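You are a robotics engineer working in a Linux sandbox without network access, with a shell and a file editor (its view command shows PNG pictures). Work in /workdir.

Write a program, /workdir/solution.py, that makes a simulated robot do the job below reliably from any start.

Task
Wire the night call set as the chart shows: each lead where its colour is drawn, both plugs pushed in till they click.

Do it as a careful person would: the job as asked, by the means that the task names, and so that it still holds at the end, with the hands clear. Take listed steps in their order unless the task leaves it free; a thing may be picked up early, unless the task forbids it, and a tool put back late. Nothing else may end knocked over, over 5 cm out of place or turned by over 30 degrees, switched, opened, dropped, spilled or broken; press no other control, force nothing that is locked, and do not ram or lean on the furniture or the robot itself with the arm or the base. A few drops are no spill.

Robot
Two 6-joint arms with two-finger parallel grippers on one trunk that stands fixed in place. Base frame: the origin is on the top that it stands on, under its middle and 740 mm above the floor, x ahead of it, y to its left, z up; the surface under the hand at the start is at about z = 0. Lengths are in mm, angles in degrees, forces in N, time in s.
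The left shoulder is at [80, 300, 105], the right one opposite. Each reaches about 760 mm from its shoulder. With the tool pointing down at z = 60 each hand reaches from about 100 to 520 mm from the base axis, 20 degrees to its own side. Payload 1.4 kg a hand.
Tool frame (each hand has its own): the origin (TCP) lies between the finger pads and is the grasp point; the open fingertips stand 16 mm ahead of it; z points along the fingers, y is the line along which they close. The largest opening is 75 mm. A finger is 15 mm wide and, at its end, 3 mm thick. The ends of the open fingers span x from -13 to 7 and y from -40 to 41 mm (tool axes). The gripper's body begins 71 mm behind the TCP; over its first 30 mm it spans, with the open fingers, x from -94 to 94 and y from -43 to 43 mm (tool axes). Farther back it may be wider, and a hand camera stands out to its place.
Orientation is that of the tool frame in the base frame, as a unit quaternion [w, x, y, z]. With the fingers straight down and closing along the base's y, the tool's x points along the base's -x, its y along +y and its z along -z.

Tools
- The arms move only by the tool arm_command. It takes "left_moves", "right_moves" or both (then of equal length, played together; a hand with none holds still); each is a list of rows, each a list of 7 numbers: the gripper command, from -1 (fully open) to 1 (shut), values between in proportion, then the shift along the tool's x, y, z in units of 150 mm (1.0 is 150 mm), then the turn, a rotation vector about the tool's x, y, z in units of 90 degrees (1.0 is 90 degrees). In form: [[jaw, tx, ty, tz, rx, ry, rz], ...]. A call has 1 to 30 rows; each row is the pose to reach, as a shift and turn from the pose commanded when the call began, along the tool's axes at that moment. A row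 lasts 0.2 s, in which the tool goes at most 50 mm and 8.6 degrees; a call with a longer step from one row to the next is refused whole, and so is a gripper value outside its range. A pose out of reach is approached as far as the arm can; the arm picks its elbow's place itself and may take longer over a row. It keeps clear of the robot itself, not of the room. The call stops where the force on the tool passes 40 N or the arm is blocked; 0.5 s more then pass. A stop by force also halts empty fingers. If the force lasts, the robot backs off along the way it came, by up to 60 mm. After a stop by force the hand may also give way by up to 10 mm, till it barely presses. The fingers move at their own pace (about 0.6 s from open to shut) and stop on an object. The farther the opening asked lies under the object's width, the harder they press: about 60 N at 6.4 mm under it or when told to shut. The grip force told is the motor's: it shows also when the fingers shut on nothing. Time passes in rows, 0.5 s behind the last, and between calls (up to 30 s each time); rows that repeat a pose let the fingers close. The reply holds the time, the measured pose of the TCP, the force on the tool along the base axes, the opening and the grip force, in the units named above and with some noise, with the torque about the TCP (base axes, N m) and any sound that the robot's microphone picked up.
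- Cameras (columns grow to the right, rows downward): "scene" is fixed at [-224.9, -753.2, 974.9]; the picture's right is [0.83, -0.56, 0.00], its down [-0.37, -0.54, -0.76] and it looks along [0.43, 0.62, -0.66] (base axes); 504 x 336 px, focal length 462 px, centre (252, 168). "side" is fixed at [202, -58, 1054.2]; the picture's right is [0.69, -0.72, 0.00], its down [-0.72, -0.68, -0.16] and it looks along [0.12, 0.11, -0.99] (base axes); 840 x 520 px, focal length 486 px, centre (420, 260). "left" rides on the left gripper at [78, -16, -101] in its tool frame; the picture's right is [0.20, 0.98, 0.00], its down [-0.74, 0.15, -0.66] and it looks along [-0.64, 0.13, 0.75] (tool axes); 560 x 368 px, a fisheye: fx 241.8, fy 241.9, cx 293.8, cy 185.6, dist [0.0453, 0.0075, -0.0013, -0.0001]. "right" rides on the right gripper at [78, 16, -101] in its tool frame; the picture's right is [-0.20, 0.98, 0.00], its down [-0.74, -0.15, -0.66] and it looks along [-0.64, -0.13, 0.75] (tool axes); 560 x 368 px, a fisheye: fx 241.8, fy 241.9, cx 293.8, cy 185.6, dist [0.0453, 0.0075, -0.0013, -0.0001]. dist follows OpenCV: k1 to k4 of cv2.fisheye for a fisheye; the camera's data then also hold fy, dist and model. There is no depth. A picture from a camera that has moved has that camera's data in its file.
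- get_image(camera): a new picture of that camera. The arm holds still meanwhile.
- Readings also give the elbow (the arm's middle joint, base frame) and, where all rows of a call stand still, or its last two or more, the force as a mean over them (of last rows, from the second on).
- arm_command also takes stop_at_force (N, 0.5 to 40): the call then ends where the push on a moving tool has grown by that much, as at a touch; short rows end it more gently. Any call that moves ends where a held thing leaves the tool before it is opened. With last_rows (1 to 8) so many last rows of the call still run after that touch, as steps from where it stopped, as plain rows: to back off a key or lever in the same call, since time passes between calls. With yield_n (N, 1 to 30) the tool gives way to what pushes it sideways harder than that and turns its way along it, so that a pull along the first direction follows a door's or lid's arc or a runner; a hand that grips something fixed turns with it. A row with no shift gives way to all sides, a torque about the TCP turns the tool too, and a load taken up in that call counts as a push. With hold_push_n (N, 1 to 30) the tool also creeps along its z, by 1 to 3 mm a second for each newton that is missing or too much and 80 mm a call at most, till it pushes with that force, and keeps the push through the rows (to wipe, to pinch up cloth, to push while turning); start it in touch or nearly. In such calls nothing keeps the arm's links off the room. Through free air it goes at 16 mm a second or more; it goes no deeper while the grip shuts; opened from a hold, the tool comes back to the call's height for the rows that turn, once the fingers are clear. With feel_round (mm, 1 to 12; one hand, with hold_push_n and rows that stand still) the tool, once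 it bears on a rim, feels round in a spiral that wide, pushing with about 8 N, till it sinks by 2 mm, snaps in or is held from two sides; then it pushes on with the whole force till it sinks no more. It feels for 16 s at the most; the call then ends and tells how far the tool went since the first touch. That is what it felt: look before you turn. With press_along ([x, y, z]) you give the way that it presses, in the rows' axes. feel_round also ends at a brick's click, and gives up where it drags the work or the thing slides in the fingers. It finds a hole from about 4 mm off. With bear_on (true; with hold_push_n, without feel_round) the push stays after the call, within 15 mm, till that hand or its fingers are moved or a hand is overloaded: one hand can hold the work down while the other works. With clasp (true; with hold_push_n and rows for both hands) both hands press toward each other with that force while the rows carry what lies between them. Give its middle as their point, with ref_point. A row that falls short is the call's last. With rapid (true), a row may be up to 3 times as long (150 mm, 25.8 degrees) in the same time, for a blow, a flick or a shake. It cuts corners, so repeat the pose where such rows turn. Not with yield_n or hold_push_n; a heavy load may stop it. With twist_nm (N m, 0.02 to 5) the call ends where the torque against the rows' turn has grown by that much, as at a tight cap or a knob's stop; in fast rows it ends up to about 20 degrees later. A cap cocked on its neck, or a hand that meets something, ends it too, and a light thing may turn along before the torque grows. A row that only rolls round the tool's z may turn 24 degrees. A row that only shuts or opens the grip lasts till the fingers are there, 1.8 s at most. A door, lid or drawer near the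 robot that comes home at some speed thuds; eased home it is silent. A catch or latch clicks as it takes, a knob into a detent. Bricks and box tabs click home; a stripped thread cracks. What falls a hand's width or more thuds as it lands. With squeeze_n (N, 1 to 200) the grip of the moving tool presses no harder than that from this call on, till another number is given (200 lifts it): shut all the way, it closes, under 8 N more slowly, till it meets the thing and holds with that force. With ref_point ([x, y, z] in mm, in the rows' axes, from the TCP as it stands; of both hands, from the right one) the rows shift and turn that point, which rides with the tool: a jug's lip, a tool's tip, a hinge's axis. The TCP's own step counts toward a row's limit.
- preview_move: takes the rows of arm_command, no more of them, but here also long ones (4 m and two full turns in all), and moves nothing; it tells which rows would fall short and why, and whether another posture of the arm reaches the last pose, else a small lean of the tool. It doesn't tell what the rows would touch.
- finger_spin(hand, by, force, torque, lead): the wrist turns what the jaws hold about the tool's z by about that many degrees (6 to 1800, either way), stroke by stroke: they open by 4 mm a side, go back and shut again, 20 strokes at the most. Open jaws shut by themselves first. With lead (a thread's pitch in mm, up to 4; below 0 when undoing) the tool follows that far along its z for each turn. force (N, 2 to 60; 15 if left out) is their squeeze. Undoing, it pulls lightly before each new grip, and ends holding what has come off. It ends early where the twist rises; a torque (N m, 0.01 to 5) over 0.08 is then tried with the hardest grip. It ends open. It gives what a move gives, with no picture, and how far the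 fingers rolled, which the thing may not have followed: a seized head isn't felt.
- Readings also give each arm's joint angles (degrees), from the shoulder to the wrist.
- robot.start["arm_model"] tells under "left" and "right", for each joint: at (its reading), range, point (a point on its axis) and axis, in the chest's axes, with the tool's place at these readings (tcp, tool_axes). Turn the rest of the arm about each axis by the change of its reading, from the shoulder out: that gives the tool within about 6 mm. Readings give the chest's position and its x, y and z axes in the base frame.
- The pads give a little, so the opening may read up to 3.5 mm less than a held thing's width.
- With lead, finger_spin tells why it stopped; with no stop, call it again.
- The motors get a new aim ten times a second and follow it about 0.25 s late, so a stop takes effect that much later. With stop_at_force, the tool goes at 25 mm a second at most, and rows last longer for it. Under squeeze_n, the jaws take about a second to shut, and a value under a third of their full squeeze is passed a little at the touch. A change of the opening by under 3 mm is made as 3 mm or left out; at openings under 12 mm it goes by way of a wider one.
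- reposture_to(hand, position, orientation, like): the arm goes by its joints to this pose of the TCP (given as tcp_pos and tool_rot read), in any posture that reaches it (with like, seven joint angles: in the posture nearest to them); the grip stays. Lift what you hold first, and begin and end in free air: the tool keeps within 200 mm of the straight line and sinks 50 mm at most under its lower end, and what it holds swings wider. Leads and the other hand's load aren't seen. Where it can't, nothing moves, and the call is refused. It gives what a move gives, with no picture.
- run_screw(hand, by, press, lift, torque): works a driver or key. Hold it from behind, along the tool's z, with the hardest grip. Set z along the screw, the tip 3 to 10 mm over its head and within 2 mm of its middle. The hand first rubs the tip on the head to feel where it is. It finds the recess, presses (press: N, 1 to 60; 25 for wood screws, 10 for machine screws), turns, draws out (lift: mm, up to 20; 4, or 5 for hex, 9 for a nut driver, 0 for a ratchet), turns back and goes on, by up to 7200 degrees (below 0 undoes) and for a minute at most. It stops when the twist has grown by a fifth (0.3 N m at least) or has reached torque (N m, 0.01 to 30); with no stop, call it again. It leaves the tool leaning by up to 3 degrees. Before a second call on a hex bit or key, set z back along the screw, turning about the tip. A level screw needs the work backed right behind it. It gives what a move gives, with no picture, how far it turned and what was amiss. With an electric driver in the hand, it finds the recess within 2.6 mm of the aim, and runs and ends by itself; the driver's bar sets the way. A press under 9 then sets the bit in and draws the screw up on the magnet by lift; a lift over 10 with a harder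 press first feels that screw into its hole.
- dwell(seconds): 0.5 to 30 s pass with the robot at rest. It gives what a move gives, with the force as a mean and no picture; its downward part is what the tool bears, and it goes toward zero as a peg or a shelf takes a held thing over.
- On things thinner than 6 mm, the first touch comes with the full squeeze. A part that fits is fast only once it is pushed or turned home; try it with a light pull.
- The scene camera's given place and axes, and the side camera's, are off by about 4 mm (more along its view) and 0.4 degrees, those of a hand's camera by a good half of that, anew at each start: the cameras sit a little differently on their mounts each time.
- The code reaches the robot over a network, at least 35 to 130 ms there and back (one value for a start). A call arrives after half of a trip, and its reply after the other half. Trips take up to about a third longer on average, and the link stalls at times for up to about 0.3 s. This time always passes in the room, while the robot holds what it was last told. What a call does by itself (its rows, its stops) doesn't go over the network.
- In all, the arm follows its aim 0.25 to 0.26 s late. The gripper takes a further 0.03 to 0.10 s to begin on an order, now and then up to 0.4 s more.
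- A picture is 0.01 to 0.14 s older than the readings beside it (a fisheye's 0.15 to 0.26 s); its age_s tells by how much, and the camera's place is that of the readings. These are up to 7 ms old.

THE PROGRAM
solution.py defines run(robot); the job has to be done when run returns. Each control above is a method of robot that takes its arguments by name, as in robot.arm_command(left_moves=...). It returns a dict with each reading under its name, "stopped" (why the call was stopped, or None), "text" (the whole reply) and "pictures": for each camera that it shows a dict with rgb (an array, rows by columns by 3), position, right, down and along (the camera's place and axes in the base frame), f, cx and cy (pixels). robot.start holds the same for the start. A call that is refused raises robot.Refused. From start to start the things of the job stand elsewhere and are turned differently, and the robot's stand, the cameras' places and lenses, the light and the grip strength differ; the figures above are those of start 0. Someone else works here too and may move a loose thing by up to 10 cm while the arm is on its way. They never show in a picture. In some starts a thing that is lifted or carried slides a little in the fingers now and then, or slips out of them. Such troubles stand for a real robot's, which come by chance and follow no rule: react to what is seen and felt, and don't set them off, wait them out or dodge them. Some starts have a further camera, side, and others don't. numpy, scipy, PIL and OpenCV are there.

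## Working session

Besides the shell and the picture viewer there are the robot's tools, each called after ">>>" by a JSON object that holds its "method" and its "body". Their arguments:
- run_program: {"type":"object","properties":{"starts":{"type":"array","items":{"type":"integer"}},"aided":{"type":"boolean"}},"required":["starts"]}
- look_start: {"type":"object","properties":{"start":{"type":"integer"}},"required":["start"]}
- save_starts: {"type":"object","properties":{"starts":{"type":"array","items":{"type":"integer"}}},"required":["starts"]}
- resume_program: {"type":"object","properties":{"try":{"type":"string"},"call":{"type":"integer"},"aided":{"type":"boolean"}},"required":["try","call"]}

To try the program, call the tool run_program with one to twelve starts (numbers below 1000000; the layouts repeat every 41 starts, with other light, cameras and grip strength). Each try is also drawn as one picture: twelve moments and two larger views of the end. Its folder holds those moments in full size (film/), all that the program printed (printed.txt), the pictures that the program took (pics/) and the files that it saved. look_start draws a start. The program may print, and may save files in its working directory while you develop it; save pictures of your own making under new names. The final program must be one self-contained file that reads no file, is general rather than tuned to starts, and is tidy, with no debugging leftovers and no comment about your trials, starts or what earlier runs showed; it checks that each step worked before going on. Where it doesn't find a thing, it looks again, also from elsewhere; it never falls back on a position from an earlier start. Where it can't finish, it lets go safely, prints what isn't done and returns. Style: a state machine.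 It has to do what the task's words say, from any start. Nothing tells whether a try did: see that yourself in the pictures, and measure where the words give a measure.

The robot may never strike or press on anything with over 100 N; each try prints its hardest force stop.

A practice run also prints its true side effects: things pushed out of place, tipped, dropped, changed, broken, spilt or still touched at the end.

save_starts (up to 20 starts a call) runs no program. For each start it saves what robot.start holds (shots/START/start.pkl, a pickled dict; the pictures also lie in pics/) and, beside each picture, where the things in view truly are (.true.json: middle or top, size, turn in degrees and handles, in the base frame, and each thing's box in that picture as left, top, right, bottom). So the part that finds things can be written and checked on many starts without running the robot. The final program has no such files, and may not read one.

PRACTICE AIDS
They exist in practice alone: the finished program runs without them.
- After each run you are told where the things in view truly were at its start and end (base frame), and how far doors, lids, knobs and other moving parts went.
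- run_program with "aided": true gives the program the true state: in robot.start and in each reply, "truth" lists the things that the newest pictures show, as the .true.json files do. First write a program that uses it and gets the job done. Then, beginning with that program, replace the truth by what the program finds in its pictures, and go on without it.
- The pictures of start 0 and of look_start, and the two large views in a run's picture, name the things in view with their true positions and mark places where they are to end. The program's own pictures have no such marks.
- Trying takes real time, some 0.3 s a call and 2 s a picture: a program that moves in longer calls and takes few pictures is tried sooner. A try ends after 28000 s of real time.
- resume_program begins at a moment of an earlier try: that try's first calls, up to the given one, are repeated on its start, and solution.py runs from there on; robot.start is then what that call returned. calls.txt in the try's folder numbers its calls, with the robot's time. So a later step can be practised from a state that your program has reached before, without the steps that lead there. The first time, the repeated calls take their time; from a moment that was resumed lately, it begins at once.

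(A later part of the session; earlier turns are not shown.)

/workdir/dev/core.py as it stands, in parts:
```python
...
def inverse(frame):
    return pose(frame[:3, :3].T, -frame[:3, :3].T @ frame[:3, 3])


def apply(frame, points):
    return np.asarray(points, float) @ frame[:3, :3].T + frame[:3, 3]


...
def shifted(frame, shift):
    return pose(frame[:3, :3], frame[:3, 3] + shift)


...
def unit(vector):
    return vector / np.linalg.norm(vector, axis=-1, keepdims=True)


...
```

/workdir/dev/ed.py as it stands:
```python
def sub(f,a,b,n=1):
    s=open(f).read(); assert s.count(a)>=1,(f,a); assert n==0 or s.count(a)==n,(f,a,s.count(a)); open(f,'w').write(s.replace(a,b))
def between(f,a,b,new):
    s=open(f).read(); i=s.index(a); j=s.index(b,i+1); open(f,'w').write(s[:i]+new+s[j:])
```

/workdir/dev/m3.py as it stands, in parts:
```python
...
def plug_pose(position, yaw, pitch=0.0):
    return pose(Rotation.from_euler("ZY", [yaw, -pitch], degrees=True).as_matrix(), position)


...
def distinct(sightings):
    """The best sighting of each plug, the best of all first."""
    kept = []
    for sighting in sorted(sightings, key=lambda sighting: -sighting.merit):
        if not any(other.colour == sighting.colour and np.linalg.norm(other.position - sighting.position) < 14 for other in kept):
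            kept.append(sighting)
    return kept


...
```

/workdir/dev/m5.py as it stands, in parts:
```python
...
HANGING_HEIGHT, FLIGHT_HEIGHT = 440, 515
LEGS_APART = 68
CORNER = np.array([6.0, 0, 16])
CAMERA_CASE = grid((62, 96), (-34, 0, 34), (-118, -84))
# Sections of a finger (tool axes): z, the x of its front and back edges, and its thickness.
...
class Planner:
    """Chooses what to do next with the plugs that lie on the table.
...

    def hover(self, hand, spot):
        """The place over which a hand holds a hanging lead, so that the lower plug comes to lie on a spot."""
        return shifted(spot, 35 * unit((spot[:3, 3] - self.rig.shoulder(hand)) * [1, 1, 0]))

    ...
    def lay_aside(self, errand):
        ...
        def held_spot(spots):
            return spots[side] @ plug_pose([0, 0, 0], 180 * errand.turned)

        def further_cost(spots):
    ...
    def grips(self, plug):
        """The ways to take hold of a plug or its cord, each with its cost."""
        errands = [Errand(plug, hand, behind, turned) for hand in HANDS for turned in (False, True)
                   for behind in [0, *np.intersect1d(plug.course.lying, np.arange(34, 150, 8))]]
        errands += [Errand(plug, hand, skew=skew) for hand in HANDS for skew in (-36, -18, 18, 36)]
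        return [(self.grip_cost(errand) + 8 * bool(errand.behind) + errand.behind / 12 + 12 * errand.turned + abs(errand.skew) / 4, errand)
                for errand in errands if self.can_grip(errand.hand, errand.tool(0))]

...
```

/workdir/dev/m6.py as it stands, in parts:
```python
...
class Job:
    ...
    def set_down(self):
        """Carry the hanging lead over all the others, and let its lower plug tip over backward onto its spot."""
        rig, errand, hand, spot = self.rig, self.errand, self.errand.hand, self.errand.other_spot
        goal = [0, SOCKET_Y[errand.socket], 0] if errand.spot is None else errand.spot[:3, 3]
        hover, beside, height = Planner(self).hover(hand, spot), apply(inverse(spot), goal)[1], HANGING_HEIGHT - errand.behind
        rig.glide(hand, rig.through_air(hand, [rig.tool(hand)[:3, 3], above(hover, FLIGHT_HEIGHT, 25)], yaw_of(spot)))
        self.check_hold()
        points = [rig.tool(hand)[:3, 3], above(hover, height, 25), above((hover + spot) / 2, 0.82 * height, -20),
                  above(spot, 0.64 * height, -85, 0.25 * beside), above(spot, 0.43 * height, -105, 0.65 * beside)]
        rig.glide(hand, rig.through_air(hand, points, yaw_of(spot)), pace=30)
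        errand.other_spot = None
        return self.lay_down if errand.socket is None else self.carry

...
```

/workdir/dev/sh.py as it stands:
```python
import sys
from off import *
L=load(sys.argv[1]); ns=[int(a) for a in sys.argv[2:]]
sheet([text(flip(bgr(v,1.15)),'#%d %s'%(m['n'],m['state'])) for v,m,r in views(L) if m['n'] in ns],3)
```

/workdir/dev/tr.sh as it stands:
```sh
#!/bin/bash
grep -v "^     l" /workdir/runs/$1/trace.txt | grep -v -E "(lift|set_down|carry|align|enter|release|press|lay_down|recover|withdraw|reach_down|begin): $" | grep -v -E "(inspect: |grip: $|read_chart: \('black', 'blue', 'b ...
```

View /tmp/a.png

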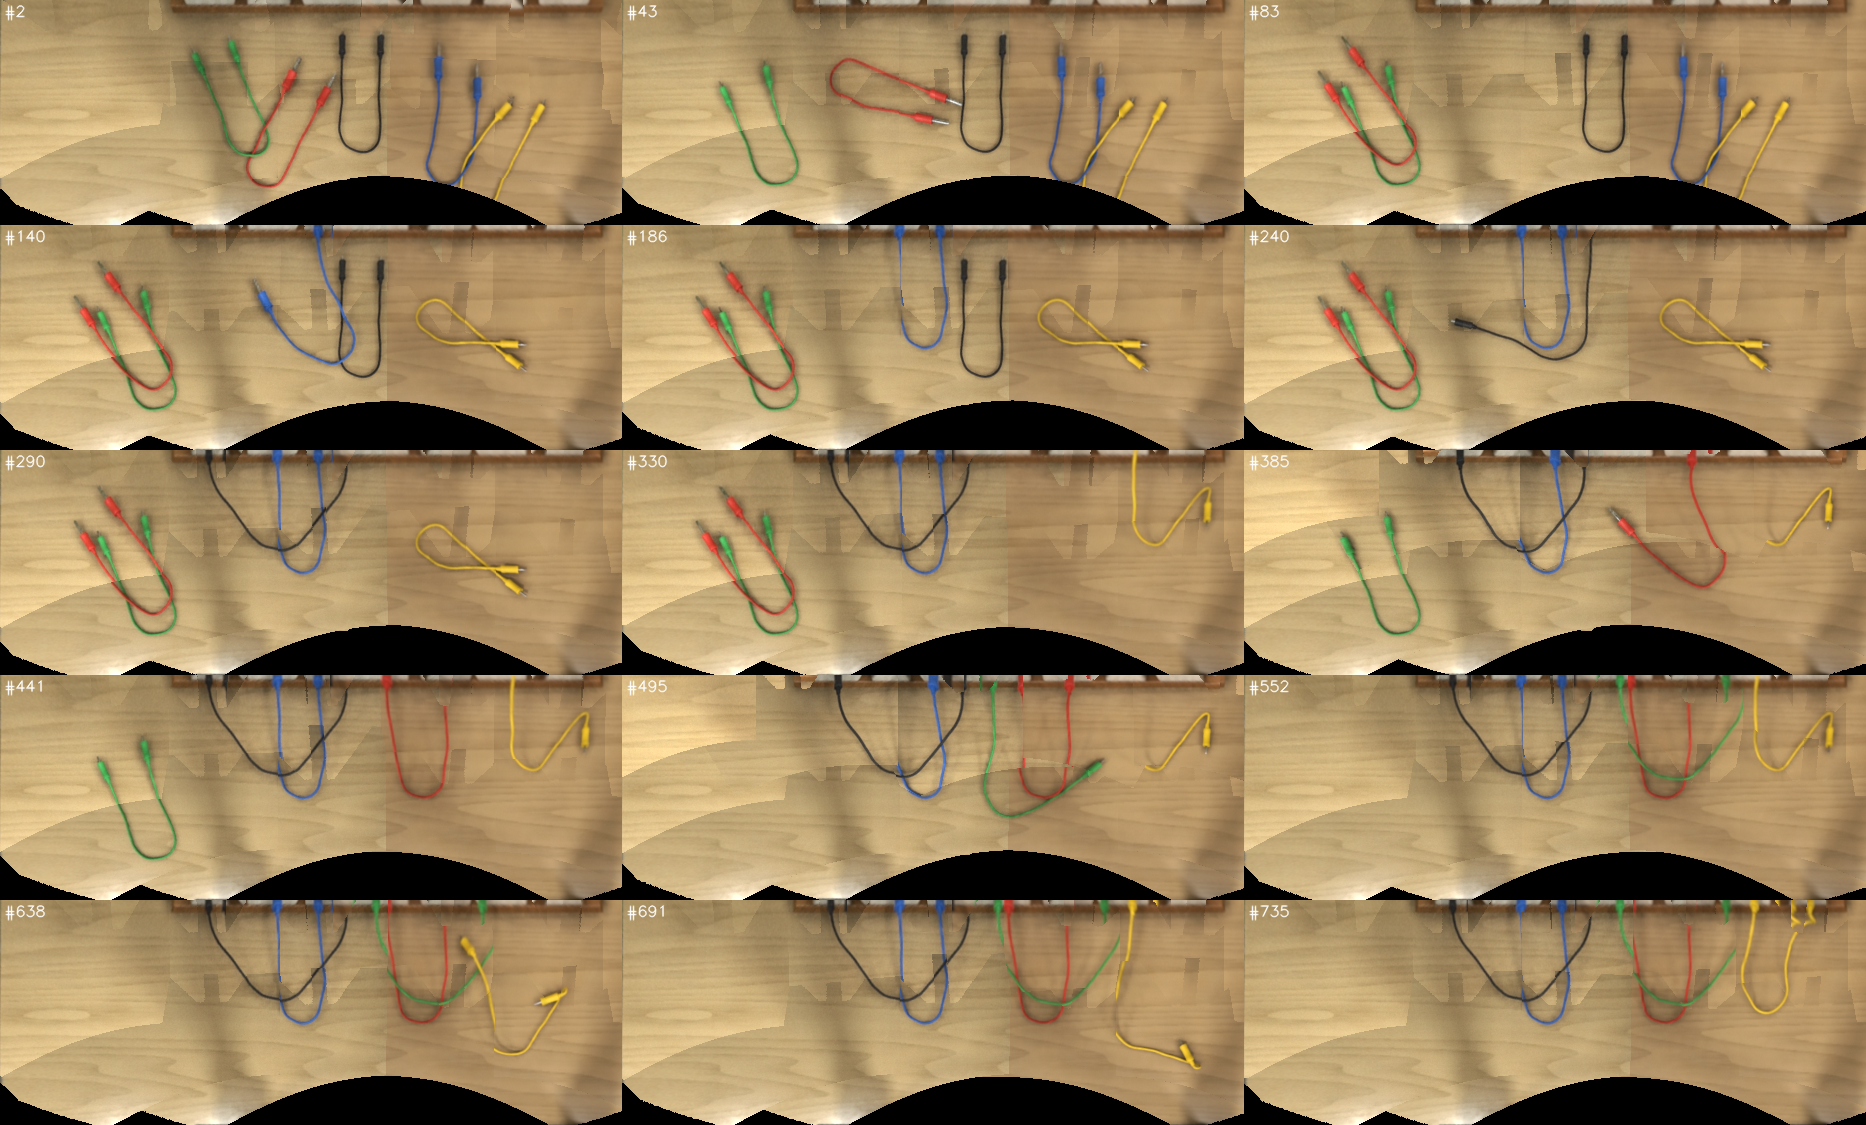

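```bash
cd /workdir/dev; sed -n '/^#305 .*choose/,/^#345/p;/^#552 /,/^#653/p' /workdir/runs/025_start12/trace.txt | cut -c1-190; python3 sh.py 025_start12 311 333 339 569 573 589 592 630 655
```

```text
#305 t452 cpu2.8 choose: right yellow(-222,-226,-128) behind 0 turned 1 skew 0 way 0 -> (-90,-349,180) other (-90,-281,0)
#305 t461 cpu0.5 approach: [-219.1 -222.3] yaw -127.9 fit 0.90 way 0 under {}
#307 t466 cpu0.2 reach_down: 
#311 t467 cpu0.1 grip: held [ -2.6   0.   -2.4   1.2   0.  180. ] w 11.1 roll None sag [ 0.  -0.  -0.2 -0.1 -0.1  0.1]
#313 t479 cpu0.2 lift: 
#321 t487 cpu0.2 set_down: 
#323 t494 cpu0.1 lay_down: 
#328 t496 cpu0.0 release: 
#330 t512 cpu4.5 survey: gre(-151,505,25 f0.98) gre(-115,431,13 f0.98) red(-145,533,32 f0.99) red(-83,489,35 f0.98) yel(-90,-353,176 f0.96) yel(-68,-353,1 f0.81) marks [8, 16, 15, 15, 18, 8,
#345 t512 cpu1.2 choose: left red(-83,489,36) behind 0 turned 0 skew 0 way 0 -> SOCKET 6 other (-110,-13,0)
#552 t820 cpu3.5 survey: yel(-90,-353,176 f0.96) yel(-68,-353,2 f0.81) marks [18, 7, 17, 14, 8, 19, 12, 8, 10, 6]
#567 t820 cpu0.4 choose: right yellow(-68,-353,2) behind 0 turned 0 skew 0 way 0 -> SOCKET 9 other (-110,-231,0)
#567 t825 cpu0.4 approach: [ -69.4 -353.2] yaw 3.5 fit 0.78 way 0 under {}
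#569 t830 cpu0.2 reach_down: 
#573 t831 cpu0.2 grip: held [ 0.9  0.  -0.4  0.  -0.1  0. ] w 10.7 roll 38 sag [-0.1 -0.2 -0.  -0.1 -0.1 -0.1]
#575 t843 cpu0.2 lift: 
#583 t851 cpu0.2 set_down: 
#585 t856 cpu0.1 carry: 
     look inspect marks 14 tip [9.1 6.1 4.6] turn [37.4 -1.9 -0.3] [(array([-19.4, -11.6,   0.1]), 0)]
#589 t861 cpu0.2 inspect: held [-8.3  1.5  2.6  0.   6.6  0. ] w 10.7 roll 38 sag [-0.1  0.  -0.4  0.1 -0.4 -0. ]
     look align marks 15 tip [-3.7 -1.7 -0.1] turn [38.3  0.2 -0.2] [(array([-10.9, -10.1,  -4.1]), -4)]
     look align marks 15 tip [-4.8  1.4  0.5] turn [38.2  0.   0.3] [(array([-10.7, -10. ,  -4.5]), -4)]
     look align marks 15 tip [-4.7  1.   0.7] turn [37.9  0.  -0.1] [(array([-10.8, -10.7,  -3.8]), -4)]
     look align marks 15 tip [-4.5  0.3  0.6] turn [37.9 -0.1 -0.2] [(array([-11. , -10.2,  -4.6]), -4)]
#593 t871 cpu0.4 align: 
     lean -1.0 1 -> -0.9 askew [ 0.   0.4 -0.4] e 1.0 Fx -3 
     lean 0.0 7 -> 1.3 askew [ 0.   0.3 -0.8] e 6.7 Fx -9 
     lean 5.0 10 -> 8.5 askew [ 0.   0.2 -2. ] e 8.8 Fx -9 
#601 t875 cpu0.0 enter: 
     lean 13.5 13 -> 11.8 askew [ 0.   0.9 -2.1] e 13.0 Fx -17 
     lean 15.0 13 -> 11.8 askew [ 0.   1.3 -1.3] e 13.9 Fx -21 
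     lean 15.0 16 -> 11.7 askew [ 0.   1.5 -0.2] e 18.6 Fx -20 
     lean 15.0 19 -> 12.1 askew [ 0.   0.7 -0.2] e 21.5 Fx -18 
     lean 15.0 22 -> 12.0 askew [ 0.   0.1 -0.1] e 24.0 Fx -24 
     lean 15.0 23 -> 12.1 askew [ 0.   0.1 -0.1] e 25.2 Fx -20 
     lean 15.0 24 -> 12.0 askew [ 0.   0.8 -0.2] e 27.1 Fx -23 
     lean 15.0 25 -> 12.3 askew [-0.   0.4  0.1] e 27.7 Fx -22 
     lean 15.0 25 -> 12.3 askew [-0.   0.5  0.2] e 28.5 Fx -18 
     lean 15.0 26 -> 12.3 askew [-0.   0.5  0.1] e 29.1 Fx -20 
     !! stopped in row 1 (right hand): the arm was blocked; the commanded pose is now the measured one
#604 t904 cpu0.3 press: 
     look withdraw marks 14 tip [ 6.6 -8.7 -9. ] turn [37.2  2.5 -0.6] [(array([-11.4, -11.4,  -3.1]), -2)]
     lean 1.6 -3 -> -8.7 askew [-0.   4.5  0.2] e 0.7 Fx 5 
     lean -12.0 0 -> -10.0 askew [ 0.   1.6 -0.1] e 1.0 Fx 3 
#624 t906 cpu0.1 withdraw: 
     look inspect marks 12 tip [10.7  8.9 10.2] turn [37.4 -2.8  0.3] [(array([-10. , -10.5,  -4.9]), -7)]
#627 t909 cpu0.1 inspect: held [-19.3   0.3  -1.2   0.   -1.    0. ] w 10.7 roll None sag [-0.1  0.  -0.4  0.1 -0.4 -0. ]
trouble in inspect: the plug sits askew in the fingers
#630 t911 cpu0.1 recover: 
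#631 t918 cpu0.1 lay_down: 
#636 t921 cpu0.0 release: 
#638 t936 cpu3.5 survey: yel(-64,-144,35 f0.96) yel(-155,-293,109 f0.86) marks [9, 18, 16, 15, 17, 7, 10, 6, 12, 8]
#653 t936 cpu0.3 choose: right yellow(-64,-144,36) behind 0 turned 0 skew 0 way 0 -> SOCKET 8 other (-145,-360,0)
```

View /tmp/a.png

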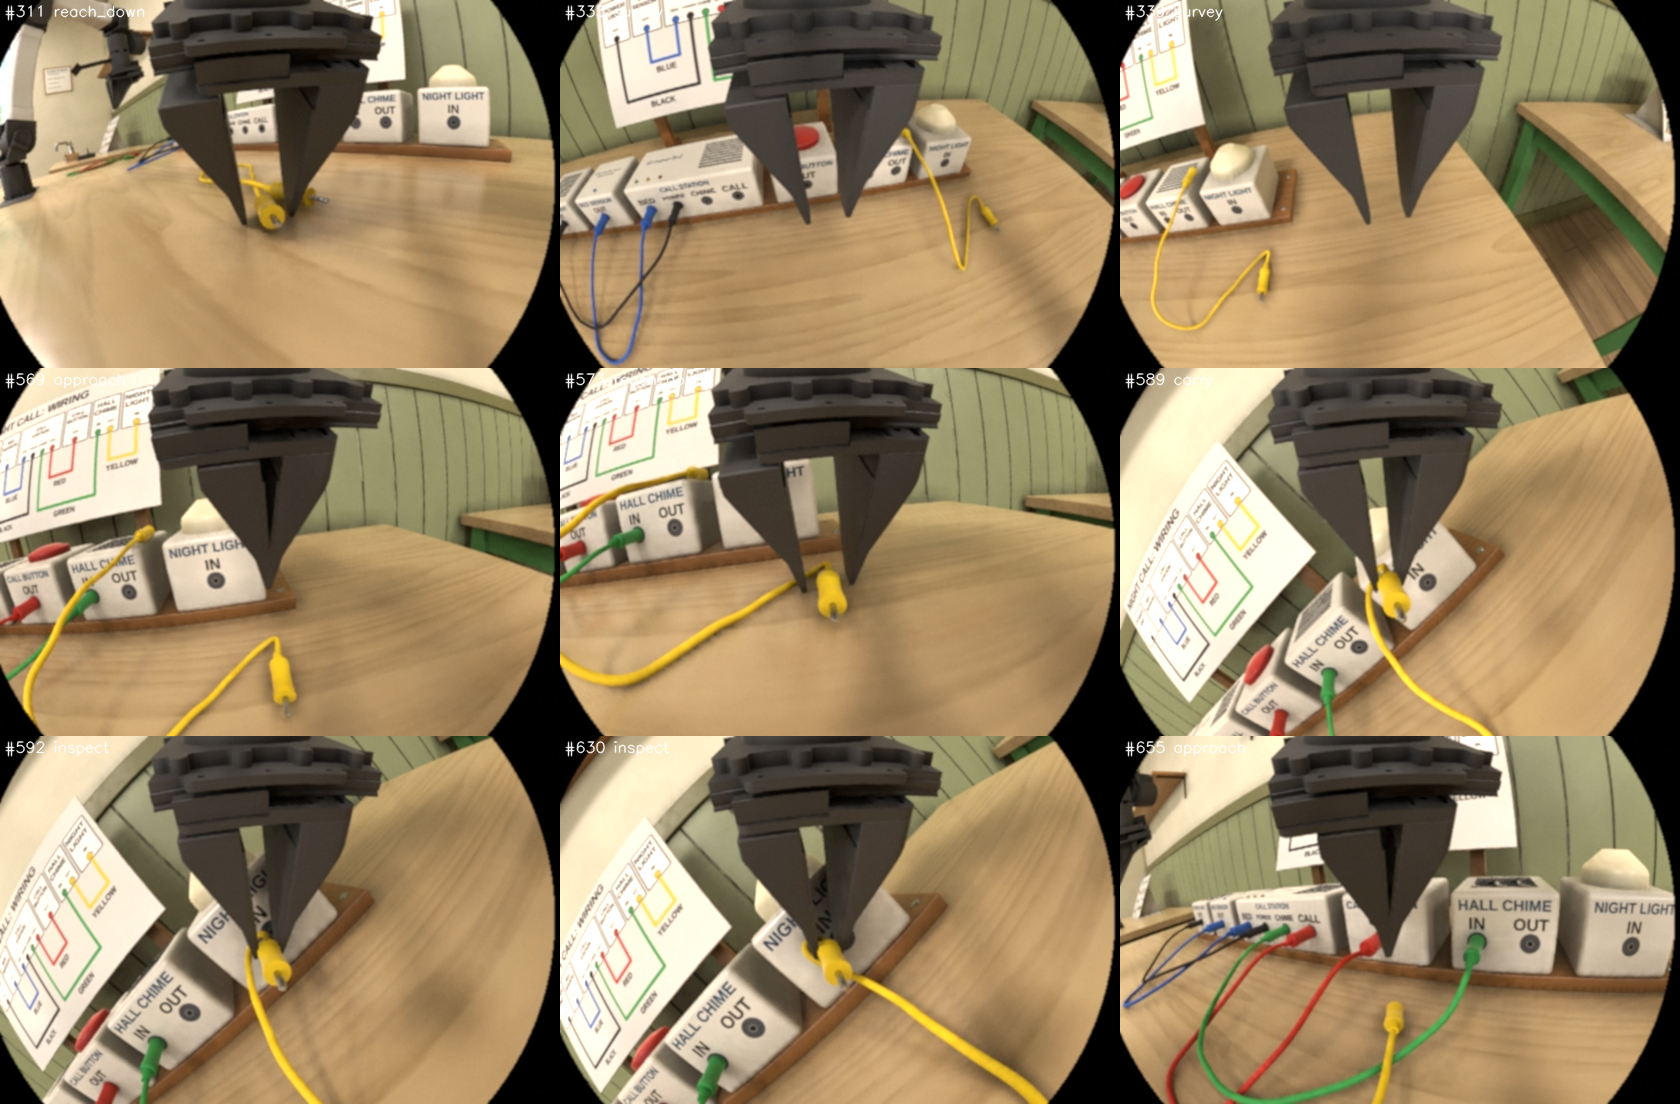

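```bash
cd /workdir/dev; cat > p5.py <<'E'
from ed import *
sub('m3.py', '''        if not any(other.colour == sighting.colour and np.linalg.norm(other.position - sighting.position) < 14 for other in kept):
''', '''        offsets = [apply(inverse(other.frame), sighting.position) for other in kept if other.colour == sighting.colour]
        if all(np.hypot(ahead / 30, beside / 11) > 1 for ahead, beside, _ in offsets):
''')
sub('m5.py', '''            return spots[side] @ plug_pose([0, 0, 0], 180 * errand.turned)
''', '''            return spots[side] @ plug_pose([-110, 90 * side, 0], 110 * side) if errand.turned else spots[side]
''')
sub('m5.py', "12 * errand.turned + abs", "TURNED * errand.turned + abs")
sub('m5.py', "LEGS_APART = 68\n", "LEGS_APART = 68\nTURNED = 25\n")
sub('m5.py', '''    def hover(self, hand, spot):
        """The place over which a hand holds a hanging lead, so that the lower plug comes to lie on a spot."""
        return shifted(spot, 35 * unit(''', '''    def hover(self, hand, spot, turned=False):
        """The place over which a hand holds a hanging lead, so that the lower plug comes to lie on a spot."""
        return shifted(spot, (-50 if turned else 35) * unit(''')
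sub('m6.py', "hover, beside, height = Planner(self).hover(hand, spot), apply(inverse(spot), goal)[1], HANGING_HEIGHT - errand.behind\n",
 "hover, height = Planner(self).hover(hand, spot, errand.turned), HANGING_HEIGHT - errand.behind\n        beside = apply(inverse(spot), goal)[1]\n")
E
python3 p5.py; cat > r.py <<'E'
RESUME=('025_start12',290); ROUNDS=4; TURNED=5
E
python3 t29.py 025_start12,290,330,552 | grep -v "^     {}" | cut -c1-200; cat build.py; python3 build.py dbg.py r.py
```

```text
025_start12 # 290 [0, 1, 2, 3] greL(-150,505,24) greR(-115,431,12) redL(-145,532,32) redR(-83,489,35) yelR(-222,-226,-127) yelR(-192,-218,-90) 
     {'green': {'red'}}
    4.0+11.6s right yellow(-222,-226,-128) behind 0 turned 1 skew 0 way 0 -> (-200,-409,-110) other (-90,-251,0)
025_start12 # 330 [0, 1, 2, 3] greL(-151,505,25) greR(-115,431,13) redL(-145,533,32) redR(-83,489,35) yelR(-90,-353,176) 
     {'green': {'red'}}
    3.4+1.6s left red(-83,489,36) behind 0 turned 0 skew 0 way 0 -> SOCKET 6 other (-110,-13,0)
025_start12 # 552 [0, 1, 2, 3, 4, 5, 6, 7] yelR(-90,-353,176) 
    2.0+0.7s right yellow(-90,-353,177) behind 0 turned 1 skew 0 way 0 -> (-200,-409,-110) other (-90,-251,0)
import sys,glob,os
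os.chdir('/workdir/dev')
def source(extra=()):
    s=''.join(open(f).read() for f in sorted(glob.glob('m[0-9].py')))
    s=s.replace('@@TEMPLATE@@',open('template.txt').read())
    return s+''.join('\n\n'+open(f).read() for f in extra)
open('core.py','w').write(source())
if __name__=='__main__':
    open('../solution.py','w').write(source(sys.argv[1:]).rstrip()+'\n')
```

>>> {"method": "resume_program", "body": {"try": "025_start12", "call": 290, "aided": true}}

```text
start 12: the program ran to its end; ended at 730 s after 204 calls; force stops 0; side effects: none; picture: runs/026_start12/film.png
truly, at the start (base frame, mm): black lead middle [301.0, 96.0, 2.0]; black plug middle [414.0, 129.0, 6.0], turned -91.0 degrees; black plug middle [413.0, 61.0, 6.0], turned -91.0 degrees; blue lead middle [245.0, -66.0, 4.0]; blue plug middle [384.0, -44.0, 7.0], turned -89.0 degrees; blue plug middle [349.0, -113.0, 8.0], turned -90.0 degrees; red lead middle [237.0, 244.0, 3.0]; red plug middle [361.0, 218.0, 8.0], turned -116.0 degrees; red plug middle [332.0, 157.0, 8.0], turned -118.0 degrees; green lead middle [289.0, 311.0, 4.0]; green plug middle [384.0, 387.0, 6.0], turned -64.0 degrees; green plug middle [405.0, 324.0, 6.0], turned -69.0 degrees; yellow lead middle [201.0, -135.0, 3.0]; yellow plug middle [303.0, -161.0, 7.0], turned -130.0 degrees; yellow plug middle [299.0, -221.0, 6.0], turned -118.0 degrees
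truly, at the end (base frame, mm): black lead middle [365.0, 242.0, 25.0]; black plug middle [460.0, 365.0, 42.0], turned -89.0 degrees; black plug middle [460.0, 125.0, 42.0], turned -91.0 degrees; blue lead middle [351.0, 205.0, 21.0]; blue plug middle [470.0, 260.0, 42.0], turned -90.0 degrees; blue plug middle [470.0, 168.0, 42.0], turned -90.0 degrees; red lead middle [350.0, -12.0, 26.0]; red plug middle [470.0, -55.0, 42.0], turned 90.0 degrees; red plug middle [470.0, 36.0, 42.0], turned 89.0 degrees; green lead middle [236.0, 479.0, 3.0]; green plug middle [325.0, 557.0, 6.0], turned -65.0 degrees; green plug middle [361.0, 483.0, 7.0], turned -77.0 degrees; yellow lead middle [275.0, -195.0, 6.0]; yellow plug middle [370.0, -254.0, 6.0], turned 75.0 degrees; yellow plug middle [386.0, -222.0, 8.0], turned 53.0 degrees
Not wired: green, yellow
FILLED [0, 1, 2, 3, 5, 6] troubles 0 rounds 5
```

```bash
cd /workdir/dev; ls; wc -l m*.py; ./tr.sh 026_start12 s | head -80; cat r.py
```

```text
Gleft.npy
Gright.npy
base.py
build.py
core.py
dbg.py
e1.py
e10.py
e2.py
e3.py
e4.py
e5.py
e6.py
e7.py
e8.py
e9.py
ed.py
fing.py
geo.py
hc.py
kfit.py
kin.py
layouts.pkl
m0.py
m1.pkl
m1.py
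m2.pkl
m2.py
m3.py
m4.py
m5.py
m6.py
masks.py
mktemplate.py
model1.py
model2.py
mosaic.npy
off.py
old
ortho.py
p1.py
p2.py
p3.py
p4.py
p5.py
plugs1.py
pr.py
r.py
res.py
sfm.pkl
sfm.py
sh.py
t1.py
t10.py
t11.py
t12.py
t13.py
t14.py
t15.py
t16.py
t17.py
t18.py
t19.py
t2.py
t20.py
t21.py
t22.py
t23.py
t24.py
t25.py
t26.py
t27.py
t28.py
t29.py
t3.py
t30.py
t31.py
t32.py
t33.py
t34.py
t35.py
t36.py
t37.py
t38.py
t39.py
t4.py
t40.py
t41.py
t5.py
t50.py
t51.py
t52.py
t6.py
t7.py
t8.py
t9.py
table.py
te.py
template.txt
tl.py
tr.sh
view.py
x1.py
   98 m0.py
   50 m1.py
  290 m2.py
  352 m3.py
  226 m4.py
  340 m5.py
  412 m6.py
   14 masks.py
   17 mktemplate.py
   34 model1.py
   22 model2.py
 1855 total
#290 survey: gre(-151,505,25) gre(-115,431,12) red(-145,533,32) red(-83,489,36) yel(-222,-226,-128) yel(-193,-214,-88 f0.85)
#305 choose: right yellow(-222,-226,-128) turned 1 -> (-200,-409,-110) other (-90,-251,0)
#329 survey: gre(-151,505,24) gre(-115,431,12) red(-145,532,32) red(-83,489,36) yel(-203,-414,-107) yel(-58,-230,57)
#344 choose: left red(-83,489,36) -> SOCKET 6 other (-110,-13,0)
#388 survey: gre(-151,505,24) gre(-115,431,13) red(-119,11,44) yel(-202,-413,-107) yel(-58,-230,57)
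#403 choose: right red(-119,11,45) -> SOCKET 5 other 
#436 survey: gre(-151,505,24) gre(-115,431,13) yel(-203,-412,-107) yel(-58,-229,57)
#451 choose: right yellow(-203,-412,-108) -> (-90,-281,0) other (-90,-349,0)
#475 survey: gre(-151,505,24) gre(-115,431,13) yel(-107,-303,-14) yel(-90,-269,-47)
#490 choose: 
Not wired: green, yellow
#490 finish: 
FILLED [0, 1, 2, 3, 5, 6] troubles 0 rounds 5
RESUME=('025_start12',290); ROUNDS=4; TURNED=5
```

```bash
cd /workdir/dev; cat m5.py
```

```text
# ---------------------------------------------------------------------------------------------------- planning

CARRY_HEIGHT = 130
# How high the fingers are when a lead that hangs from them touches the table, and when it is carried over the others.
HANGING_HEIGHT, FLIGHT_HEIGHT = 440, 515
LEGS_APART = 68
TURNED = 25
CORNER = np.array([6.0, 0, 16])
CAMERA_CASE = grid((62, 96), (-34, 0, 34), (-118, -84))
# Sections of a finger (tool axes): z, the x of its front and back edges, and its thickness.
FINGER_SECTIONS = np.array([[16, -6, 6, 3], [-10, -25, 7, 8], [-35, -43, 7, 24], [-52, -65, 7, 25], [-62, -94, 7, 25]])


def fingers_at(point, yaw, tilt=TILT):
    """The hand's pose that has the lowest corner of its fingers at a point."""
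    tool = hand_pose(point, yaw, tilt)
    return shifted(tool, -tool[:3, :3] @ CORNER)


def grip_of(frame, height=0.0, turned=False):
    """The hand's pose for gripping a plug or cord on the table from behind or, turned, from its front."""
    return fingers_at([*apply(frame, [6 if turned else -6, 0, 0])[:2], height], yaw_of(frame) + 180 * turned)


def usual_hold(kind):
    """A plug's pose in the hand that has gripped it as planned."""
    plug = plug_pose([0, 0, kind.radius], 0)
    return inverse(grip_of(plug)) @ plug


def plug_facing(socket, kind, roll, offset, turn=(0, 0, 0)):
    """The pose of a plug, rolled about its pin, that has its tip at an offset from a socket's mouth, turned about that mouth."""
    mouth = from_twist([0, SOCKET_Y[socket], SOCKET_Z, *turn]) @ from_twist([0, 0, 0, roll, 0, 0])
    return mouth @ plug_pose(np.add([-kind.tip, 0, 0], offset), 0)


def raised(tool, height):
    return shifted(tool, [0, 0, max(0, height - tool[2, 3])])


def lifted_off(tool):
    """The pose in which the open fingers have left what they gripped."""
    return tool @ pose(np.eye(3), [-13, 0, -34])


def bearing(tool):
    """The yaw along which a hand's camera looks."""
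    return np.degrees(np.arctan2(-tool[0, 1], tool[1, 1]))


def hand_fits(tool, opening, filled):
    """Whether the hand can come down to this pose past the units and the plugs in the filled sockets."""
    sections = np.linspace(FINGER_SECTIONS[:-1], FINGER_SECTIONS[1:], 5).reshape(-1, 4)
    finger = np.concatenate([grid(np.linspace(front, back, 4), [opening / 2, opening / 2 + thickness], [z])
                             for z, front, back, thickness in sections])
    x, y, z = apply(tool, np.r_[finger, finger * [1, -1, 1], BODY, CAMERA_CASE]).T
    top = np.select([x > 14, x > -1.5, x > -14], [100, 86, 17], -10) * (np.abs(y) < 375)
    for socket in filled:
        top = np.maximum(top, np.select([x > -33, x > -50], [52, 45]) * (np.abs(y - SOCKET_Y[socket]) < 10))
    return not np.any((top > 0) & (z < top))


class Errand:
    """One plug's way.

    A hand grips the plug, or its cord some length behind it, and takes it to a socket or lays it down on a spot.
    If the lead's other end is free, the whole lead is lifted off the table, and that end is set down first.
    The hand comes from behind or, turned, from the front.  It may come askew: the fingers then turn the plug as they shut.
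    """

    def __init__(self, plug, hand, behind=0, turned=False, skew=0):
        self.plug, self.kind, self.hand, self.behind, self.turned, self.skew = plug, plug.kind, hand, behind, turned, skew
        self.radius = 2.0 if behind else plug.kind.radius
        self.opening = 2 * self.radius + (16 if behind else 12) + 0.35 * abs(skew)
        self.socket = self.roll = self.spot = self.other_spot = self.origin = None
        self.setbacks = 0

    def frame(self, back=0):
        """The pose of the part to grip, or of the cord some length back from it."""
        return self.plug.course.frame(self.behind + back) if self.behind + back else self.plug.frame

    def tool(self, height):
        return grip_of(self.frame() @ plug_pose([0, 0, 0], self.skew), height, self.turned)

    def laying(self, spot, height):
        """The hand's pose that has the plug on a spot."""
        return grip_of(spot @ plug_pose([-self.behind, 0, 0], 0), height, self.turned)

    def under_fingers(self, points):
        """Whether the fingers land on or catch each point (0 to 1), given from the part to grip."""
        ahead, beside, _ = np.moveaxis(apply(plug_pose([0, 0, 0], 180 * self.turned - self.skew), points), -1, 0)
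        return (np.abs(ahead + 3) <= 10) * np.interp(np.abs(beside) - self.opening / 2, [1, 5], [1, 0])

    def in_the_way(self):
        """How many square mm of cord show where the fingers come."""
        course = self.plug.course
        fingers = self.under_fingers(grid(self.behind - Course.BEHIND, Course.BESIDE, [0])).reshape(course.low.shape)
        stray = course.own * (np.abs(Course.BESIDE) > np.where(Course.BEHIND[:, None] < 20, self.kind.radius + 5, 8))
        return 2 * float((fingers * (np.maximum(course.low, 0.3 * course.high) + 0.5 * stray)).sum())


def above(frame, height, ahead=0, beside=0):
    """A point at some height over the table, ahead of and beside something that lies there."""
    return np.r_[apply(frame, [ahead, beside, 0])[:2], height]


def count_near(marks, places, within):
    """How many of the marks lie near each of the places."""
    return sum(np.linalg.norm((places - mark)[..., :2], axis=-1) < within for mark in marks)


def cheapest(costs, choices, further_cost):
    """The least cost and its choice.  The further cost, which is slow to tell, is asked only of choices that can still win."""
    least, best = np.inf, None
    for index in np.argsort(costs):
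        if costs[index] >= least:
            break
        cost = costs[index] + further_cost(choices[index])
        if cost < least:
            least, best = cost, choices[index]
    return least, best


class Planner:
    """Chooses what to do next with the plugs that lie on the table.

    The leads are wired one at a time from left to right, an inner one before the one around it.  Leads that lie on the
    next one, or where it is to hang, are laid aside first, so that none gets caught in another.  The places where a
    grip has failed or a plug was laid before are shunned.
    """
    AROUND = grid(np.arange(-200, 61, 3), np.arange(-60, 61, 3), [0])
    NEED_OF_ROOM = np.maximum(np.exp(-(AROUND ** 2).sum(axis=1) / 35 ** 2), 0.1 * (AROUND[:, 0] < 0) * (np.abs(AROUND[:, 1]) < 30))

    def __init__(self, job):
        self.rig, self.wiring, self.filled, self.scene, self.plugs = job.rig, job.wiring, job.filled, job.scene, job.plugs
        self.failed, self.laid = job.failed, job.laid
        self.order = sorted(KINDS, key=lambda colour: self.sockets(colour)[-1])
        self.first_plugs = functools.lru_cache(None)(self.first_plugs)
        self.takers = functools.lru_cache(None)(self.takers)

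    # ------------------------------------------------------------ the leads

    def sockets(self, colour, filled=None):
        return [socket for socket, wanted in enumerate(self.wiring) if wanted == colour and filled in (None, socket in self.filled)]

    def free(self, colour):
        return not self.sockets(colour, True)

    def mate(self, plug):
        """The lead's other plug, or the plug itself if no other is seen."""
        return next((other for other in self.plugs if other.colour == plug.colour and other is not plug), plug)

    def side(self, plug):
        """1 for the plug on the left leg of its lead's bend, -1 for the one on the right."""
        beyond = self.mate(plug).course.frame(110 if self.mate(plug) is not plug else 200)
        return 1 if (inverse(plug.course.frame(110)) @ beyond)[1, 3] < 0 else -1

    def hidden_by(self, colour, other):
        """At how many places one lead is hidden where another's cord runs."""
        cord = [point for plug in self.plugs if plug.colour == other for point in plug.course.points[Course.KNOTS >= -24]]
        return sum(count_near(cord, plug.course.frame(behind)[:3, 3], 10) > 0
                   for plug in self.plugs if plug.colour == colour for behind in plug.course.under[other])

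    def lying_on(self, colour):
        """The free leads that lie on this one."""
        return {other for other in others(colour) if self.free(other) and self.hidden_by(colour, other) > self.hidden_by(other, colour)}

    def intrusion(self, colour, points):
        """How far a row of points reaches into the room that a lead needs before its sockets."""
        ys = SOCKET_Y[self.sockets(colour)]
        return np.minimum(points[..., 0] + 235, np.ptp(ys) / 2 + 30 - np.abs(points[..., 1] - ys.mean())).max(axis=-1)

    # ------------------------------------------------------------ what the hands can do

    def can_grip(self, hand, tool, spare=8):
        return all(self.rig.reach(hand, raised(tool, z), spare) is not None for z in (0, 95)) and hand_fits(tool, 28, self.filled)

    def can_surely_grip(self, hand, spot):
        """Whether a hand can grip a plug that has been put on a spot and has come to lie a little off it."""
        return all(self.can_grip(hand, grip_of(spot @ plug_pose([-30, 0, 0], turn))) for turn in (-20, 20))

    def hover(self, hand, spot, turned=False):
        """The place over which a hand holds a hanging lead, so that the lower plug comes to lie on a spot."""
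        return shifted(spot, (-50 if turned else 35) * unit((spot[:3, 3] - self.rig.shoulder(hand)) * [1, 1, 0]))

    def can_set_down(self, hand, spot):
        return np.linalg.norm((above(self.hover(hand, spot), 0, 25) - self.rig.shoulder(hand))[:2]) < 625

    def roll_at(self, hand, socket, held=None):
        """How the hand is rolled at a socket, or None if it can't serve it.

        Leaning toward its own side, a hand reaches farther across and shares the push among its wrist's joints.
        """
        kind = KINDS[self.wiring[socket]]
        for roll in np.array([38, 30, 20, 10]) * (-1 if hand == "left" else 1):
            home = plug_facing(socket, kind, roll, [kind.pin, 0, 0]) @ inverse(usual_hold(kind) if held is None else held)
            if (hand_fits(home, 2 * kind.radius + 12, self.filled) and self.rig.reach(hand, home, 26 if held is None else 18) is not None
                    and self.rig.reach(hand, raised(home, CARRY_HEIGHT), 12) is not None):
                return roll
        return None

    def takers(self, socket):
        """The hands that can serve a socket, each with its roll.  At the row's far end a hand sees too little of the units."""
        rolls = {hand: self.roll_at(hand, socket) for hand, far_end in zip(HANDS, (len(SOCKET_Y) - 1, 0)) if socket != far_end}
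        return {hand: roll for hand, roll in rolls.items() if roll}

    def grip_cost(self, errand):
        place, colour = errand.frame()[:3, 3], errand.plug.colour
        threaded = any(np.any(places > errand.behind) for other, places in errand.plug.course.under.items() if not self.free(other))
        caught = sum(errand.under_fingers(apply(inverse(errand.frame()), plug.course.line)).sum() for plug in self.plugs if plug.colour != colour)
        return (max(errand.in_the_way(), 6 * caught) + 12 * count_near(self.failed[colour], place, 12) + 8 * count_near(self.failed[colour], place, 40)
                + 3 * (not self.can_grip(errand.hand, errand.tool(0), 22)) + 15 * threaded)

    # ------------------------------------------------------------ where to put things

    def clutter(self, colour, spots):
        """What speaks against putting a plug of this colour on each of the spots."""
        cords = self.scene.cords(np.array([apply(spot, self.AROUND) for spot in spots]), others(colour))
        return cords @ self.NEED_OF_ROOM + 6 * count_near(self.laid[colour], np.array(spots)[:, :3, 3], 45)

    def spot_before(self, socket, possible, yaws=(0,)):
        """The cost and pose of the best spot from which to take a plug to a socket when its other end is in."""
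        y, colour = SOCKET_Y[socket], self.wiring[socket]
        other_y = SOCKET_Y[self.sockets(colour)].sum() - y
        places = grid([-85, -110, -145, -185, -225], y + np.arange(-240, 241, 15), [0])
        costs = (self.clutter(colour, [plug_pose(place, 0) for place in places]) + np.linalg.norm(places - [-110, y, 0], axis=1) / 20
                 + np.interp(np.linalg.norm(places - [-50, other_y, 0], axis=1), [280, 340], [0, 40])
                 + np.interp((places[:, 1] - other_y) * np.sign(y - other_y), [0, 80], [30, 0]))

        def further_cost(spot):
            if not possible(spot):
                return np.inf
            return 25 * (not any(self.can_surely_grip(hand, spot) for hand in self.takers(socket)))

        return cheapest([cost + abs(yaw) / 8 for cost in costs for yaw in yaws],
                        [plug_pose(place, yaw) for place in places for yaw in yaws], further_cost)

    def first_plugs(self, colour):
        """For each hand and side of a free lead that it can begin with: the cost, the socket and the spot for the other end."""
        found = {}
        for side, (socket, other) in zip((1, -1), itertools.permutations(self.sockets(colour))):
            for hand in self.takers(socket):
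                cost, spot = self.spot_before(other, lambda spot: self.can_set_down(hand, spot))
                if spot is not None and abs(spot[1, 3] - SOCKET_Y[other]) < 130:
                    found[hand, side] = cost, socket, spot
        return found

    def lay_aside(self, errand):
        """Give an errand the best place for its whole lead: clear of other leads and of the room for those that come first."""
        colour, side = errand.plug.colour, self.side(errand.plug)
        lanes = [plug_pose(place, np.interp(place[1], [-590, -350, 350, 590], [-25, 0, 0, 25]))
                 for place in grid([-90, -120], np.arange(-585, 586, 15), [0])]
        ends = [{end: lane @ plug_pose([0, end * LEGS_APART / 2, 0], 0) for end in (1, -1)} for lane in lanes]
        areas = np.array([apply(lane, grid(np.arange(-200, 41, 4), np.linspace(-0.5, 0.5, 18) * LEGS_APART, [0])) for lane in lanes])
        costs = sum(self.clutter(colour, [spots[end] for spots in ends]) for end in (1, -1)) / 2
        costs += np.array([abs(lane[1, 3] - SOCKET_Y[self.sockets(colour)].mean()) / 100 for lane in lanes])
        for earlier in self.order[:self.order.index(colour)]:
            costs += np.interp(self.intrusion(earlier, areas), [-50, 0, 60], [0, 25, 50])
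            costs += 40 * ((self.scene.cords(areas, [earlier]) > 0.5).sum(axis=1) > 10) * self.free(earlier)

        def held_spot(spots):
            return spots[side] @ plug_pose([-110, 90 * side, 0], 110 * side) if errand.turned else spots[side]

        def further_cost(spots):
            if not (self.can_set_down(errand.hand, spots[-side]) and self.can_grip(errand.hand, errand.laying(held_spot(spots), 0))):
                return np.inf
            return 25 * (not any(self.can_surely_grip(hand, spots[end]) for hand, end in self.first_plugs(colour)))

        cost, spots = cheapest(costs, ends, further_cost)
        if spots:
            errand.spot, errand.other_spot = held_spot(spots), spots[-side]
        return cost

    def lay_handy(self, errand, socket):
        """Give an errand the best spot from which its plug can be taken to a socket."""
        yaws = np.sign(errand.plug.yaw) * np.array([0, 35, 60, 80]) if errand.turned else [0]
        cost, errand.spot = self.spot_before(socket, lambda spot: self.can_grip(errand.hand, errand.laying(spot, 0)), yaws)
        return cost

    # ------------------------------------------------------------ the choice

    def grips(self, plug):
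        """The ways to take hold of a plug or its cord, each with its cost."""
        errands = [Errand(plug, hand, behind, turned) for hand in HANDS for turned in (False, True)
                   for behind in [0, *np.intersect1d(plug.course.lying, np.arange(34, 150, 8))]]
        errands += [Errand(plug, hand, skew=skew) for hand in HANDS for skew in (-36, -18, 18, 36)]
        return [(self.grip_cost(errand) + 8 * bool(errand.behind) + errand.behind / 12 + TURNED * errand.turned + abs(errand.skew) / 4, errand)
                for errand in errands if self.can_grip(errand.hand, errand.tool(0))]

    def complete(self, way):
        """Give an errand its socket or its spot, and tell what that costs."""
        errand, wire = way
        colour, hand = errand.plug.colour, errand.hand
        if not wire:
            return self.lay_aside(errand) if self.free(colour) else self.lay_handy(errand, self.sockets(colour, False)[0])
        if self.free(colour):
            cost, errand.socket, errand.other_spot = self.first_plugs(colour).get((hand, self.side(errand.plug)), (np.inf, None, None))
        else:
            cost, errand.socket = 0, self.sockets(colour, False)[0]
        if errand.socket is None or hand not in self.takers(errand.socket):
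            return np.inf
        errand.roll = self.takers(errand.socket)[hand]
        return cost + abs(SOCKET_Y[errand.socket] - self.rig.shoulder(hand)[1]) / 200

    def choose(self):
        target = min((plug.colour for plug in self.plugs), key=lambda colour: (self.free(colour), self.order.index(colour)), default=None)
        intrusions = [(self.intrusion(target, plug.course.points[Course.KNOTS >= -32]), plug.colour)
                      for plug in self.plugs if plug.colour != target and self.free(plug.colour) and self.free(target)]
        to_clear = {colour for depth, colour in intrusions if depth > 10}
        crowding = np.interp(max(intrusions, default=[0])[0], [5, 15, 60], [0, 35, 80])
        for _ in KINDS:
            to_clear = to_clear.union(*map(self.lying_on, to_clear or {target}))
        costs, ways = [], []
        for plug in self.plugs:
            burden = 40 * bool(self.lying_on(plug.colour))
            wiring = crowding if plug.colour == target else 200
            laying = 25 + wiring if plug.colour == target or plug.colour not in to_clear else 0
            for cost, errand in self.grips(plug):
                costs.append(cost + burden + laying + 12 * len(self.laid[plug.colour]))
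                ways.append((errand, False))
                if not errand.behind and not errand.turned:
                    costs.append(cost + burden + wiring)
                    ways.append((copy.copy(errand), True))
        _, way = cheapest(costs, ways, self.complete)
        return way and way[0]

    def reseating(self):
        """The errand for a plug that sticks in its socket without having clicked, if there is one."""
        for socket, colour in enumerate(self.wiring):
            lying = sum(plug.colour == colour for plug in self.plugs)
            if socket not in self.filled and lying < len(self.sockets(colour, False)) and self.scene.in_socket(socket, colour):
                for hand in sorted(self.takers(socket), key=lambda hand: abs(SOCKET_Y[socket] - self.rig.shoulder(hand)[1])):
                    roll = self.takers(socket)[hand]
                    frame = plug_facing(socket, KINDS[colour], roll, [0.7 * KINDS[colour].pin, 0, 0])
                    errand = Errand(Sighting(colour, frame), hand)
                    errand.socket, errand.roll = socket, roll
                    return errand
        return None
```

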